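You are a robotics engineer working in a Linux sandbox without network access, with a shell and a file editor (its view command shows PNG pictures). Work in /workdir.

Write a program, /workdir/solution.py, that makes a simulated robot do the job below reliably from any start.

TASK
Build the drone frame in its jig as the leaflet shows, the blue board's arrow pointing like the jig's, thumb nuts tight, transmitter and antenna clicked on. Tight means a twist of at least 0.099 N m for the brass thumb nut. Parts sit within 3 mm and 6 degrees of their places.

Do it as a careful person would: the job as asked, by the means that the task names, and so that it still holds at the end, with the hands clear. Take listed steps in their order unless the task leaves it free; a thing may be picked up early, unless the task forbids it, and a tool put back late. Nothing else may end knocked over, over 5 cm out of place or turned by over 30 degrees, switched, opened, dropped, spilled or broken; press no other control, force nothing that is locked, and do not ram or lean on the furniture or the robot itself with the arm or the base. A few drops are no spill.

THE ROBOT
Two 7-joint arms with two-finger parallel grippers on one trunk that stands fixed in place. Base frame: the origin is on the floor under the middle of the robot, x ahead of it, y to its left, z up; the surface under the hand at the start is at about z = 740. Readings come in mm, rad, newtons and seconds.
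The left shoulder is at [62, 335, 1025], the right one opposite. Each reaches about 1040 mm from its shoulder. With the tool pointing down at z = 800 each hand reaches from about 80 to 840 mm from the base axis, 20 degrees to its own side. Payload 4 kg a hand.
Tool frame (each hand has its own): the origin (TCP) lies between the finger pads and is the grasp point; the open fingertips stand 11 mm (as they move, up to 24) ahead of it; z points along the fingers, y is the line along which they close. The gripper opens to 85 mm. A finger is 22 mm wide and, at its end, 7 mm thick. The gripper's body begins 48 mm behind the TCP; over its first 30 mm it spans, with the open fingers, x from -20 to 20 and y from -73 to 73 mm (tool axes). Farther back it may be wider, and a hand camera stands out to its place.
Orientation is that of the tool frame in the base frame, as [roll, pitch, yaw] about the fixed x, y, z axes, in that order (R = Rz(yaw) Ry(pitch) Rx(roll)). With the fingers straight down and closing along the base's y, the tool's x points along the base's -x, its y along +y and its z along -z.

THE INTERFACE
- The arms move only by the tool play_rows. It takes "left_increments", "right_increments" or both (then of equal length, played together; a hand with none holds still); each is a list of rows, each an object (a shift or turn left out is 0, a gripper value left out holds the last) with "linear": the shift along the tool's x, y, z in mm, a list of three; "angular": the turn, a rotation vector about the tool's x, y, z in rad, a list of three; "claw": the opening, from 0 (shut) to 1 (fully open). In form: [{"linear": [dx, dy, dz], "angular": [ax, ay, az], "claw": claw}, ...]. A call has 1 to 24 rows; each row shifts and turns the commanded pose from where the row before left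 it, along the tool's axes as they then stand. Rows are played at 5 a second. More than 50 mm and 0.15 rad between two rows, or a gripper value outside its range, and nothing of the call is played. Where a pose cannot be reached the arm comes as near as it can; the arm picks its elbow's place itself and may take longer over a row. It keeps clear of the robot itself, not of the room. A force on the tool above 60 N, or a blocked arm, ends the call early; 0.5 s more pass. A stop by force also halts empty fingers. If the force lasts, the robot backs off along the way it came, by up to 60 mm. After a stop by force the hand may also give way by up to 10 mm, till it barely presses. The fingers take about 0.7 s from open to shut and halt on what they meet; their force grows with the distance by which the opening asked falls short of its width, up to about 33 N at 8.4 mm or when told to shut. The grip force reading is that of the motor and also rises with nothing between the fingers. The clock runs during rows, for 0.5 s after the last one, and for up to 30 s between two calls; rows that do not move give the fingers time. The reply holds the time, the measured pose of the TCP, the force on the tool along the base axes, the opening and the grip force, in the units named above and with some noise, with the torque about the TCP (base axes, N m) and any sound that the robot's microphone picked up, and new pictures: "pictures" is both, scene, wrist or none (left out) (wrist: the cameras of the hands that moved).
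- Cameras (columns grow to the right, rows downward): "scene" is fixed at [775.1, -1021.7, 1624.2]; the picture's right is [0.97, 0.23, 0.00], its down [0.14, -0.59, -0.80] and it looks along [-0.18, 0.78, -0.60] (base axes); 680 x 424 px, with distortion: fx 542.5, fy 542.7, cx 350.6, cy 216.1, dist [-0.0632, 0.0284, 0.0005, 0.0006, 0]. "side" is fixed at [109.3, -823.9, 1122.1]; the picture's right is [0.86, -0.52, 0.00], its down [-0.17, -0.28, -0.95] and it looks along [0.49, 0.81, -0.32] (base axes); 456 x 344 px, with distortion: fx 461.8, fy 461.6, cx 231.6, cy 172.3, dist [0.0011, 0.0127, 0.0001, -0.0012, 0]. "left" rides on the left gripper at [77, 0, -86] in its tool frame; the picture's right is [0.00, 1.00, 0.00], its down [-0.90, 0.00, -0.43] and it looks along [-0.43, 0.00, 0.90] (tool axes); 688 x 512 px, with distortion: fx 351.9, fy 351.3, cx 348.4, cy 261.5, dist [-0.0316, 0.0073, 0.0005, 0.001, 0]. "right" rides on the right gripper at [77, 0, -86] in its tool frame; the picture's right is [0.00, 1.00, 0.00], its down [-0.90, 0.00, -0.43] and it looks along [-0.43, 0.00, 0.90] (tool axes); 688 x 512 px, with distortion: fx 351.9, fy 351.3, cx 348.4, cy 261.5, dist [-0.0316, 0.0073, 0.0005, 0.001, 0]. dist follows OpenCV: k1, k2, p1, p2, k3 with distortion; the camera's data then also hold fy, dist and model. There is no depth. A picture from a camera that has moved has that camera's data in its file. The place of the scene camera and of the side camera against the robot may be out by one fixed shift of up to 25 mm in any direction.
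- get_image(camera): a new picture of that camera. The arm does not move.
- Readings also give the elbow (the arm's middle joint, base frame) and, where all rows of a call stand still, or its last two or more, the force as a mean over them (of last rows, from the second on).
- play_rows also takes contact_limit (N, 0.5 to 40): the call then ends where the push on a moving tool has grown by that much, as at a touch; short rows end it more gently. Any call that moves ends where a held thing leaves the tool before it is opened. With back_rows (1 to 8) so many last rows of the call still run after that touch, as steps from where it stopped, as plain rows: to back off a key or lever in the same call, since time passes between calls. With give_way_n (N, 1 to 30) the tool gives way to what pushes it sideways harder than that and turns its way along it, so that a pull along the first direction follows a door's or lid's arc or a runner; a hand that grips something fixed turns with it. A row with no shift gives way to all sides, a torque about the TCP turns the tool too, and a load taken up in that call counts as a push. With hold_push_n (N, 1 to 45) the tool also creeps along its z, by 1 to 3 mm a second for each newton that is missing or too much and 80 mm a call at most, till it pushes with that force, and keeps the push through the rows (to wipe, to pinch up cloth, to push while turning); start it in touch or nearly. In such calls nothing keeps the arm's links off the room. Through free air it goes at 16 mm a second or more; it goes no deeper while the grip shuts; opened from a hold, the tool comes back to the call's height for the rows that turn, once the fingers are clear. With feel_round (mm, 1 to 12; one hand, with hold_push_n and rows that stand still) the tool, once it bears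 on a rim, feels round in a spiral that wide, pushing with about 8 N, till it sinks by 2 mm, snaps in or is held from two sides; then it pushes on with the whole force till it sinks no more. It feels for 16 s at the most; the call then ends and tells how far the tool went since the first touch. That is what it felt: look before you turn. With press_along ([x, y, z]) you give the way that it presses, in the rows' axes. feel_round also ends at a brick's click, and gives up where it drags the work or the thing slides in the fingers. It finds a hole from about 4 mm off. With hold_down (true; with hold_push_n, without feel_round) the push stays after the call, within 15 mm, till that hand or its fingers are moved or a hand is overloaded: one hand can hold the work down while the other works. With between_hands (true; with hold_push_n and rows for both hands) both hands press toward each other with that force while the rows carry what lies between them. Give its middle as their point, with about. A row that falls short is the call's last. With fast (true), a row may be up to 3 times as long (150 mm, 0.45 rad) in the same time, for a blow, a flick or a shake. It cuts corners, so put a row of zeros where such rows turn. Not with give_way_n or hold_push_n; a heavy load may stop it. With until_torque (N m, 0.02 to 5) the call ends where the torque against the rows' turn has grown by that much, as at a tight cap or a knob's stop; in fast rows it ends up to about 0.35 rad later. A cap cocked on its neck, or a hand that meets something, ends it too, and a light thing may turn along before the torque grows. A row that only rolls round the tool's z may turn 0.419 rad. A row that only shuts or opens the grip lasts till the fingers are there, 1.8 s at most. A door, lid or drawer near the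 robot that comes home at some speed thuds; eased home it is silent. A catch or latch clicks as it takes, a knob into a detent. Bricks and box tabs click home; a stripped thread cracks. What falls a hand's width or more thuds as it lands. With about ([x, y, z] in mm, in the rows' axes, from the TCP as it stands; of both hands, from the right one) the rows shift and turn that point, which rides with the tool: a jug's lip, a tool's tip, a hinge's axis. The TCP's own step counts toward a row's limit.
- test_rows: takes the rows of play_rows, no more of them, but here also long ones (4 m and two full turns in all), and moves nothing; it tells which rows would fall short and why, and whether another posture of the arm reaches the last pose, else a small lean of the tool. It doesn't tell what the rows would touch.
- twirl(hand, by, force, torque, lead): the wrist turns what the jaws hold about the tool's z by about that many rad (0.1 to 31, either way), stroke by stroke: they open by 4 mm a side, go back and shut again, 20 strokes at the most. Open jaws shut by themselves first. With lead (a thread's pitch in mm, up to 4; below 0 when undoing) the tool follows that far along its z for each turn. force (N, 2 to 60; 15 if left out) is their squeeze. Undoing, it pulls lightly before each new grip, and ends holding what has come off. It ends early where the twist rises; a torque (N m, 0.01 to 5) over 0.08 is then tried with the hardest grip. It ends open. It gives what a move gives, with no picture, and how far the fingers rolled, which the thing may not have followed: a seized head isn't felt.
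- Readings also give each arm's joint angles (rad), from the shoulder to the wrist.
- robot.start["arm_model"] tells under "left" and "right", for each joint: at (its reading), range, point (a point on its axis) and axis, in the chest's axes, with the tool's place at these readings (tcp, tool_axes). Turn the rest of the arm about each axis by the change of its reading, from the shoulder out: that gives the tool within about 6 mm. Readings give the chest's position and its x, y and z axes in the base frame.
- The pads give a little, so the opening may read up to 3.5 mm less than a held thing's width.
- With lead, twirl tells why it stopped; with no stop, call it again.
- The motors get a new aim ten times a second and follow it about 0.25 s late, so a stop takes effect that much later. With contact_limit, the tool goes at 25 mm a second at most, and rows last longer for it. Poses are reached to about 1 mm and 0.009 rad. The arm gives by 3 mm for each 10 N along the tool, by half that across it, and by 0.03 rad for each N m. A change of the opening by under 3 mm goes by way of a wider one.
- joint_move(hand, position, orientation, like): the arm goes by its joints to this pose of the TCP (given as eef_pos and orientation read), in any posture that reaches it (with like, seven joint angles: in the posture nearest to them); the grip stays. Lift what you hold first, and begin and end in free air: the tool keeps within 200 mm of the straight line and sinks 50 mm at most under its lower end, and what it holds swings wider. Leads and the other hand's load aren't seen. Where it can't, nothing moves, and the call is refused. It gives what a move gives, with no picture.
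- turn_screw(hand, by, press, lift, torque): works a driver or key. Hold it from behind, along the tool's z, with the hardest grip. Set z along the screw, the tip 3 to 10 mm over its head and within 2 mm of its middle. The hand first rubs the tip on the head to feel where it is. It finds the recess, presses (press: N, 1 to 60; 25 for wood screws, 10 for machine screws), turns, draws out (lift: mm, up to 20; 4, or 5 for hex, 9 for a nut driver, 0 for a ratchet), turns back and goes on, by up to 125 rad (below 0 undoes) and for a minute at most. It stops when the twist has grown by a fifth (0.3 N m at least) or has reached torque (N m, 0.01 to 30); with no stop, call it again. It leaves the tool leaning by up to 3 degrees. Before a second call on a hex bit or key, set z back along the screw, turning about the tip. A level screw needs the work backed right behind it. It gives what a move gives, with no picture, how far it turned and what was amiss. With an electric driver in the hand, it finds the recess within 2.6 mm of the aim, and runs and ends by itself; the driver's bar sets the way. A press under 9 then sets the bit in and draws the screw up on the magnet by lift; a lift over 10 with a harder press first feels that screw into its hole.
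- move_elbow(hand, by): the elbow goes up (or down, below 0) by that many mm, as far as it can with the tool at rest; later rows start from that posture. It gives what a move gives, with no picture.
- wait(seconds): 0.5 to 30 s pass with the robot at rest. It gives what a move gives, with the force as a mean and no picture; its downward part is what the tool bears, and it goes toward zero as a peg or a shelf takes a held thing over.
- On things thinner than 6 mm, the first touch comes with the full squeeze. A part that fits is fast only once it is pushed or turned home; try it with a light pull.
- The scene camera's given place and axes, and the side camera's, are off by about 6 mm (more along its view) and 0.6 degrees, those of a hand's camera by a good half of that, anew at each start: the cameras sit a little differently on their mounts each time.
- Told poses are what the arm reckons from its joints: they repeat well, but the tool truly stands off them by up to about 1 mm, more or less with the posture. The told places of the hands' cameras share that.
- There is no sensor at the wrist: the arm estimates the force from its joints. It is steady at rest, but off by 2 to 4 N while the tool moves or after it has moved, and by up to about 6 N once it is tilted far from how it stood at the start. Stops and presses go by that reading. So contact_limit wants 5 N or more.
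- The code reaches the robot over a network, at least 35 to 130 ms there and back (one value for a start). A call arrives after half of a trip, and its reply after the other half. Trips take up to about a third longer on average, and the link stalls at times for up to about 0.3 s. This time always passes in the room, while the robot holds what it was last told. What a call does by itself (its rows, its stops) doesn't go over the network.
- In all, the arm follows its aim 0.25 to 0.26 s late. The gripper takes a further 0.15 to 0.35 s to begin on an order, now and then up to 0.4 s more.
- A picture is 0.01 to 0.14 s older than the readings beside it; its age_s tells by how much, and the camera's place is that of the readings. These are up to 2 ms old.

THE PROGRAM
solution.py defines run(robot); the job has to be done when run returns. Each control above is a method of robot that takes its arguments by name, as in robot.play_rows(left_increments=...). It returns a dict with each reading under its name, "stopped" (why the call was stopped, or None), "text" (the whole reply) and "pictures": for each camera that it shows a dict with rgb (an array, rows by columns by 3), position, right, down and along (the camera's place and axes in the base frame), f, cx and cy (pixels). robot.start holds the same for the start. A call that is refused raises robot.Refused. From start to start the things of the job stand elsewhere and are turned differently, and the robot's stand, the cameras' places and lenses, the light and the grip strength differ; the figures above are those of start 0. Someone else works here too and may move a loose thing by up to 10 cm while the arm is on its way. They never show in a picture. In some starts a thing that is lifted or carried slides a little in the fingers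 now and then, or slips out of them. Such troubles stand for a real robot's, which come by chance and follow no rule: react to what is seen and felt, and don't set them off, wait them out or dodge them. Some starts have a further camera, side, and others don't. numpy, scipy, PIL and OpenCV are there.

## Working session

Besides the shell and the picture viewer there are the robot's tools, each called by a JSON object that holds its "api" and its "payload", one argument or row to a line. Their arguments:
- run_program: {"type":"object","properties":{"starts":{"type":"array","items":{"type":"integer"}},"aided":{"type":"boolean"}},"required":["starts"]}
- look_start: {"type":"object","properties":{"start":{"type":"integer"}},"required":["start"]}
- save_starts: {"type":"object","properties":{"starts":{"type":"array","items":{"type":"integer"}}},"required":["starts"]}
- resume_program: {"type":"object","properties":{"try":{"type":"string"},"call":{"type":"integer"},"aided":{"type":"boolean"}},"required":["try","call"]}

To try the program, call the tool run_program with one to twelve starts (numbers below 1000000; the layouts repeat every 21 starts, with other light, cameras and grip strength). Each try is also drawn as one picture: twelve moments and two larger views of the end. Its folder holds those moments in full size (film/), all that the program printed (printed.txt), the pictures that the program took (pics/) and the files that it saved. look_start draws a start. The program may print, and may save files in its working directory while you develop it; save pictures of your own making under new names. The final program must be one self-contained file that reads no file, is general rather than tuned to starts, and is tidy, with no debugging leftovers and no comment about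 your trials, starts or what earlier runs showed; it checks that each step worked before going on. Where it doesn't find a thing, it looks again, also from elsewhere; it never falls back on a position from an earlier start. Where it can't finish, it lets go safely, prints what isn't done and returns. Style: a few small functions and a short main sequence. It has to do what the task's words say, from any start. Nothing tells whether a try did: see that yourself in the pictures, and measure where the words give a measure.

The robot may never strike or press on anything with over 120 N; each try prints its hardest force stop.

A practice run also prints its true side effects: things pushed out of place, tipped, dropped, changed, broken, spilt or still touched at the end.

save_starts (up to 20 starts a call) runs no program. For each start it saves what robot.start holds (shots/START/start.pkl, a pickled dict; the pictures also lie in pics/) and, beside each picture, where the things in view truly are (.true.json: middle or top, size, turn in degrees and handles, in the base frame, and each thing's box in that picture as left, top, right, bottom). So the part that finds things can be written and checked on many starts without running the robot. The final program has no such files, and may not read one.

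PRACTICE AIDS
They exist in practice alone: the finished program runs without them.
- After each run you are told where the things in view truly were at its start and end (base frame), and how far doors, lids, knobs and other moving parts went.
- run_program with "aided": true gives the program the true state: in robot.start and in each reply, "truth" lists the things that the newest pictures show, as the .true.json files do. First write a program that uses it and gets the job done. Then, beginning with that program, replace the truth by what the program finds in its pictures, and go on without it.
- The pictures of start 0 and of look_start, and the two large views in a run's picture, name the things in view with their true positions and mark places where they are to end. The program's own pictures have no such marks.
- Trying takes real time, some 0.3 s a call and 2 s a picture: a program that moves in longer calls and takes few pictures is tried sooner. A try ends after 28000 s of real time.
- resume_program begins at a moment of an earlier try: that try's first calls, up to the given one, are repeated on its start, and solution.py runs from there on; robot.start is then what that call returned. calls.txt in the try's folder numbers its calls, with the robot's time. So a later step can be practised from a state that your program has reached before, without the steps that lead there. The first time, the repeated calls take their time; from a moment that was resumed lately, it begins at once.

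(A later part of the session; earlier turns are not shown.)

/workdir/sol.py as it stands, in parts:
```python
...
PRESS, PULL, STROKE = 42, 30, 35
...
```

```bash
cd /workdir; cat > tg <<'E'
#!/bin/bash
# tg RUN t0 t1 [every]
G="tug" ./lg $1 $2 $3 | awk -v n=${4:-1} '{c++; if(n>1 && c%n!=1) next; print}' | sed -E 's/, /,/g; s/tug //' | cut -c1-120
E
chmod +x tg; ./tg 034_start165 275 320; echo; ./tg 034_start149 262 282; echo; ./tg 034_start149 600 618; echo;  ./tg 034_start149 930 945; echo; ./tg 034_start165 760 782; Q=1 V=2 ./lg 034_start165 271 272; ls runs/034_start165/film
```

```text
277.5 9.06 [4.8,27.9,-10.5] [-5.6,-19.0,41.2] [0.68,-0.19,0.12] -12.20
280.4 9.53 [5.1,27.9,-10.7] [-5.5,-18.8,41.2] [0.15,-0.04,0.12] -12.30
283.4 10.37 [5.7,26.1,-10.2] [-4.6,-17.1,41.3] [-0.17,0.05,0.02] -11.13
286.3 12.62 [3.7,17.4,-6.0] [-5.3,-11.8,41.0] [-0.67,0.19,-0.08] -8.19
289.3 22.33 [5.8,23.4,-6.0] [-4.0,-13.5,40.1] [-1.18,0.33,-3.28] -9.41
292.2 22.84 [5.4,23.7,-5.1] [-4.3,-14.2,40.3] [-1.22,0.34,-2.58] -9.80
295.2 23.17 [5.8,25.1,-4.5] [-5.5,-14.5,41.6] [-0.8,0.22,-2.38] -10.40
298.1 23.75 [5.7,26.9,-3.0] [-5.4,-16.4,42.0] [-0.56,0.16,-1.98] -10.88
301.1 23.83 [5.2,26.6,-1.0] [-5.4,-16.8,41.5] [-0.28,0.08,-1.98] -11.21
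304.0 24.18 [5.7,27.2,-1.0] [-5.5,-17.0,41.5] [-0.17,0.05,-1.48] -11.41
307.0 24.52 [5.8,27.7,1.1] [-5.5,-17.7,41.0] [-0.07,0.02,-1.58] -11.63
309.9 25.25 [5.7,27.3,1.4] [-5.7,-17.7,41.0] [-0.06,0.02,-1.38] -11.75
312.9 25.63 [5.1,27.2,3.4] [-5.9,-18.1,41.4] [-0.17,0.05,-1.48] -11.85
315.9 25.85 [-1.2,0.9,0.5] [-6.0,-9.5,41.5] [-0.12,0.03,-1.48] -6.58
319.1 51.81 [-0.2,0.6,0.5] [-6.0,-9.2,42.0] [-0.09,0.02,4.12] -6.58
320.0 64.15 [-0.2,0.9,0.2] [-6.0,-9.2,42.1] [0.2,-0.06,2.42] -6.58

263.4 17.33 [4.3,29.9,-5.5] [-5.8,-24.1,40.6] [0.05,-0.01,-0.24] -28.01
266.4 17.24 [4.0,29.2,-5.6] [-5.7,-24.2,40.5] [0.08,-0.02,-0.24] -28.10
269.4 17.26 [4.1,29.3,-5.7] [-5.8,-24.4,40.4] [0.17,-0.04,-0.24] -28.10
272.4 17.46 [4.0,28.9,-5.4] [-5.7,-24.4,40.5] [0.12,-0.03,-0.24] -28.20
275.4 17.55 [3.7,30.1,-5.0] [-5.7,-24.4,40.5] [0.1,-0.03,-0.34] -28.20
278.4 17.58 [2.4,29.9,-4.6] [-5.6,-24.4,40.5] [0.19,-0.05,-0.14] -28.18
279.4 17.80 [0.1,-0.4,-1.3] [-0.2,-1.0,-1.3] [0.24,-0.06,-0.24] -19.06

600.5 23.68 [5.4,28.2,-1.1] [-5.7,-24.2,40.9] [-0.4,0.12,-0.63] -27.69
603.5 24.12 [5.3,27.5,0.3] [-5.7,-24.2,40.9] [-0.03,0.01,-0.93] -27.69
606.5 25.19 [6.1,27.8,0.1] [-5.6,-24.4,40.8] [0.06,-0.02,-0.93] -27.78
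609.4 25.57 [5.4,28.4,0.0] [-5.6,-24.5,40.9] [-0.05,0.02,-0.93] -27.91
612.4 25.70 [4.6,28.5,2.3] [-5.4,-24.7,40.9] [-0.29,0.09,-1.03] -28.01
615.8 26.06 [0.4,0.3,1.3] [-0.3,-1.4,0.3] [-0.49,0.15,-0.93] -20.14

942.4 -2.82 [-1.8,-1.1,-0.6] [-1.3,-0.8,1.5] [5.75,-1.37,-1.04] -2.95

760.1 7.05 [4.6,25.1,-7.1] [-4.2,-14.0,42.2] [1.86,-0.48,-0.58] -9.63
763.0 7.05 [5.0,25.2,-6.7] [-4.8,-16.1,41.8] [1.47,-0.38,-0.38] -10.65
766.0 7.63 [5.4,26.8,-5.3] [-4.8,-17.1,41.8] [1.32,-0.34,-0.58] -11.16
768.9 7.94 [3.7,27.3,-5.6] [-4.3,-18.0,41.9] [0.94,-0.24,-0.08] -11.83
772.0 7.77 [4.3,28.1,-6.4] [-4.8,-18.6,41.0] [0.68,-0.18,-0.28] -12.22
775.0 8.40 [5.1,27.8,-6.2] [-4.6,-18.7,40.8] [0.73,-0.19,-0.28] -12.29
777.9 9.12 [5.4,27.5,-6.1] [-4.0,-16.1,40.1] [0.35,-0.09,-0.18] -11.27
779.0 11.16 [-0.9,0.0,1.2] [0.0,-0.2,-0.9] [-0.16,0.04,-0.68] -5.10
271.6 . r 12 {cl: 40} [354.70 8.10 762.60 y-15.0 l0.8,-0.8] e(-0.05 1.77 0.20 0.11 -0.03 0.06) g85.5 F[7.1, 27.8, -10.8] q[0.8, 0.7, -0.0, 1.9, 0.1, 0.5, -1.2]
271.6 tug 7.51 [5.5, 28.8, -10.5] [-5.8, -19.0, 41.0] [0.7, -0.19, 0.22] -12.74
00_0s.png
01_47s.png
02_70s.png
03_108s.png
04_140s.png
05_206s.png
06_260s.png
07_360s.png
08_446s.png
09_610s.png
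10_715s.png
11_821s.png
```

View /workdir/runs/034_start165/film.png

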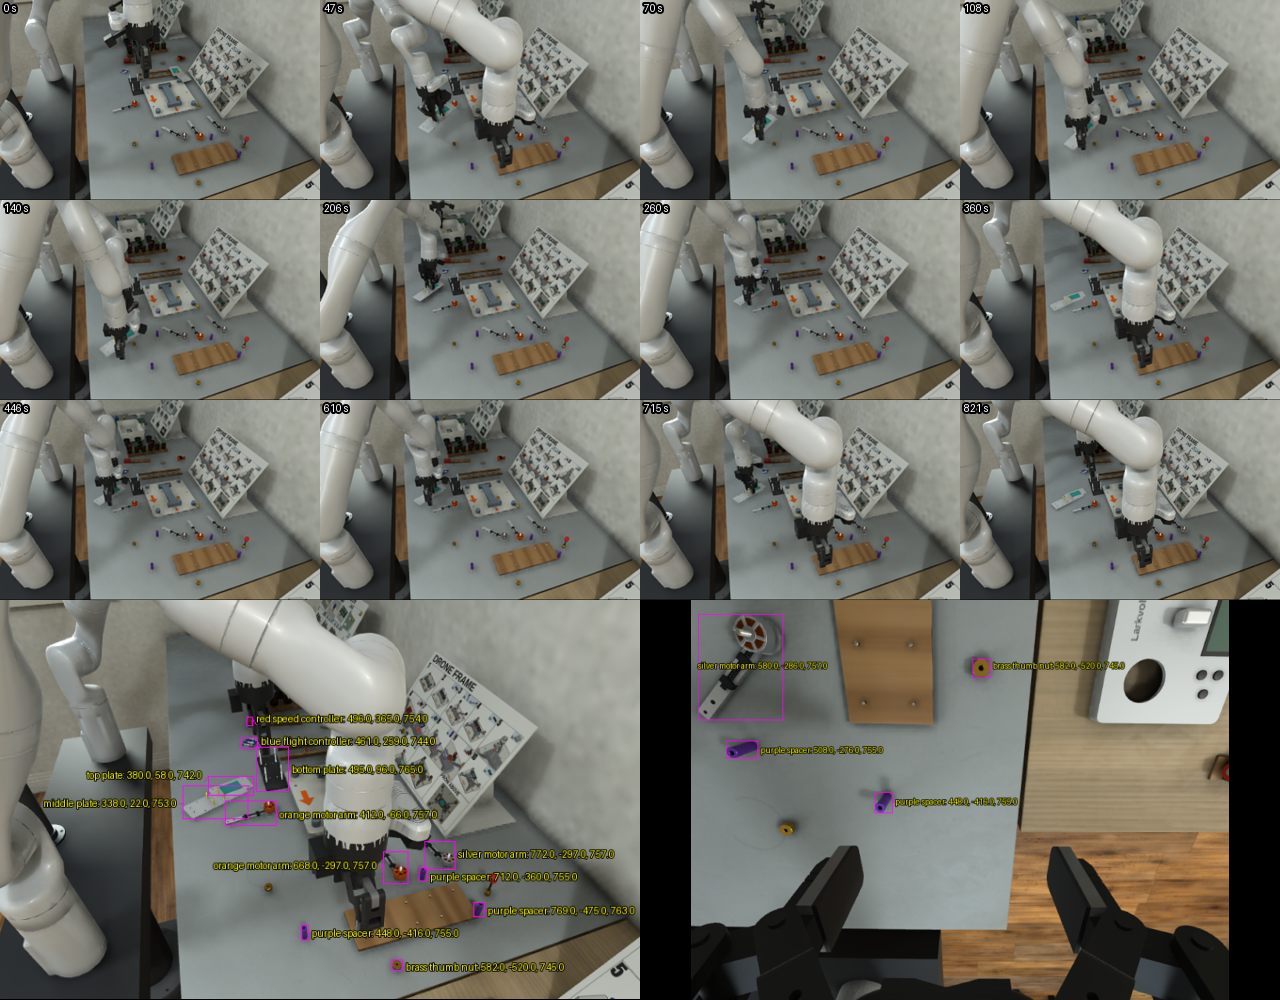

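```bash
cd /workdir
V=2 W=200 ./lg 034_start166 396 405.5; V=2 W=200 ./lg 034_start166 448 456.5;  V=2 W=200 ./lg 034_start167 639 646.5; V=2 W=200 ./lg 034_start154 1231 1239
```

```text
396.1 . r 1 [348.90 111.70 762.50 y119.2 l0.0,0.4] e(0.50 -0.20 -0.33 0.04 0.38 -0.13) g67.1 F[-0.5, -1.0, 0.0]
397.9 . r 6 {cl: 6} [348.80 112.00 756.90 y119.2 l0.2,0.2] e(0.12 0.21 3.25 0.14 0.10 -0.11) g67.1 F[0.1, -1.0, 0.6] TOUCH6"}
398.7 . r 1 [349.10 112.40 759.00 y119.2 l0.2,0.2] e(0.30 0.40 -0.55 0.00 0.00 0.00) g67.1 F[-0.5, -1.2, -0.4]
400.2 . r 2 [349.70 112.90 761.20 y119.2 l0.2,0.1] e(0.73 0.68 1.95 0.06 -0.10 -0.00) g53.4 F[-0.6, -1.5, 2.7]
400.2 grasped [0.24, 0.0, -5.37]
404.6 . r 17 [445.60 125.60 779.50 y45.3 l-0.1,0.3] e(0.43 0.43 0.07 -0.06 0.35 0.32) g53.0 F[0.7, -0.5, 1.8]
404.6 TROUBLE the top plate slipped out of the fingers
448.1 . r 1 [339.10 130.90 790.40 y119.1 l-0.0,0.0] e(-0.52 0.32 -0.16 -0.04 -0.01 -0.10) g67.1 F[0.1, -0.1, 0.2]
448.1 # picture 28
448.1 located <top plate [349.57 112.18 739.88 y-60.8 t-0.0,-0.0]> 0.87 [0.85, 0.88]
448.1 plan <top plate [349.57 112.18 739.88 y-60.8 t-0.0,-0.0]> 6.17 right [-21.00 0.00 16.06 y180.0 l0.0,-0.0] False 164
450.3 . r 2 [339.20 130.90 790.50 y119.1 l0.1,0.1] e(-0.11 0.39 -0.44 0.10 0.08 -0.19) g67.1 F[-0.1, -0.4, -0.1]
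451.1 . r 1 [339.30 130.90 763.60 y119.2 l0.1,-0.0] e(-0.01 0.39 0.66 0.15 -0.02 -0.07) g67.1 F[0.0, 0.2, 0.0]
452.8 . r 6 {cl: 6} [338.80 130.40 756.60 y119.1 l0.1,0.1] e(-0.51 -0.32 2.30 0.07 0.08 -0.12) g67.5 F[-0.7, -1.1, 5.1]
455.8 . r 2 [340.20 135.00 767.20 y119.2 l0.4,-0.6] e(0.89 4.28 12.90 0.33 -0.62 -0.06) g0.0 F[-1.5, 0.8, 19.7]
455.8 TROUBLE the fingers missed the top plate
639.4 . l 2 [401.70 -224.40 789.50 y-101.2 l-0.1,-0.0] e(-0.50 -0.18 -0.23 -0.16 -0.02 -0.04) g68.0 F[-0.8, -0.2, -1.1]
640.3 . l 1 [401.70 -224.80 761.80 y-101.2 l-0.1,-0.0] e(-0.49 -0.60 0.07 -0.16 -0.02 -0.04) g68.0 F[-1.4, 0.0, -0.6]
641.1 . l 1 [401.90 -224.60 761.80 y-101.2 l-0.1,-0.0] e(-0.29 -0.40 0.07 -0.16 -0.02 -0.04) g68.0 F[-1.4, 1.2, -1.0]
642.9 . l 6 {cl: 6} [402.90 -224.50 755.70 y-101.2 l-0.1,0.1] e(0.87 -0.08 2.93 -0.11 0.10 -0.03) g68.5 F[-0.9, 0.6, 3.9]
645.9 . l 2 [403.00 -228.00 766.30 y-101.3 l-0.4,-0.4] e(0.97 -3.58 13.53 -0.44 -0.42 -0.14) g0.0 F[-2.1, 1.9, 16.6]
645.9 TROUBLE the fingers missed the top plate
1231.2 . r 6 {cl: 6} [380.20 -134.00 764.40 y40.0 l-10.2,6.3] e(-0.40 1.12 7.04 0.42 0.19 0.25) g68.1 F[0.5, 0.1, -0.3] TOUCH5"}
1232.0 . r 1 [380.80 -134.20 766.80 y39.8 l-10.8,6.1] e(0.60 -0.20 -0.53 -0.63 -0.30 -0.09) g68.1 F[0.3, 0.9, -2.4]
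1233.3 . r 2 [381.00 -134.80 767.60 y39.9 l-10.7,6.2] e(0.47 -0.69 0.56 -0.37 -0.13 -0.05) g53.3 F[0.5, 1.1, 2.8]
1233.3 grasped [-1.25, 0.0, -7.93]
1238.5 . r 18 [345.90 127.40 781.20 y89.5 l-11.8,-0.2] e(0.90 0.44 -2.66 -0.35 -0.31 -0.44) g52.8 F[-0.4, 0.9, -1.2]
1238.5 TROUBLE the top plate slipped out of the fingers
```

```bash
cd /workdir && wc -l src/* && ls
```

```text
  243 src/a_geometry.py
   88 src/b_parts.py
  187 src/c_vision.py
  205 src/d_finding.py
  191 src/e_hand.py
  173 src/f_bench.py
  167 src/g_planning.py
  192 src/h_handling.py
  118 src/i_parting.py
   65 src/j_main.py
 1629 total
at
build.py
cam0.py
crop.py
dev.py
dims.py
dims0.pkl
dims1.pkl
dims2.pkl
dims2.py
dims3.py
dims4.py
e1.py
ed.py
ex
griprect.py
lg
lib0.py
mont.py
off.py
p_click.py
p_resume.py
p_sep.py
p_sep_023.py
p_sep_026.py
p_sep_028.py
p_sep_029.py
p_sep_033.py
p_stress.py
p_survey.py
pfit.py
pics
pv
rect.py
rs
runs
sheet.py
shots
sol.py
solution.py
src
src_016
src_017
src_018
start0
t_absent.py
t_again.py
t_bias.py
t_cal.py
t_cal2.py
t_det.py
t_draw.py
t_held.py
t_jig.py
t_maze.py
t_nut.py
t_ov.py
t_ov2.py
t_pins.py
t_plan.py
t_right.py
t_sim.py
t_sim2.py
t_top.py
t_v.py
t_visc.py
t_x.py
t_z.py
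tg
truth.py
view
```

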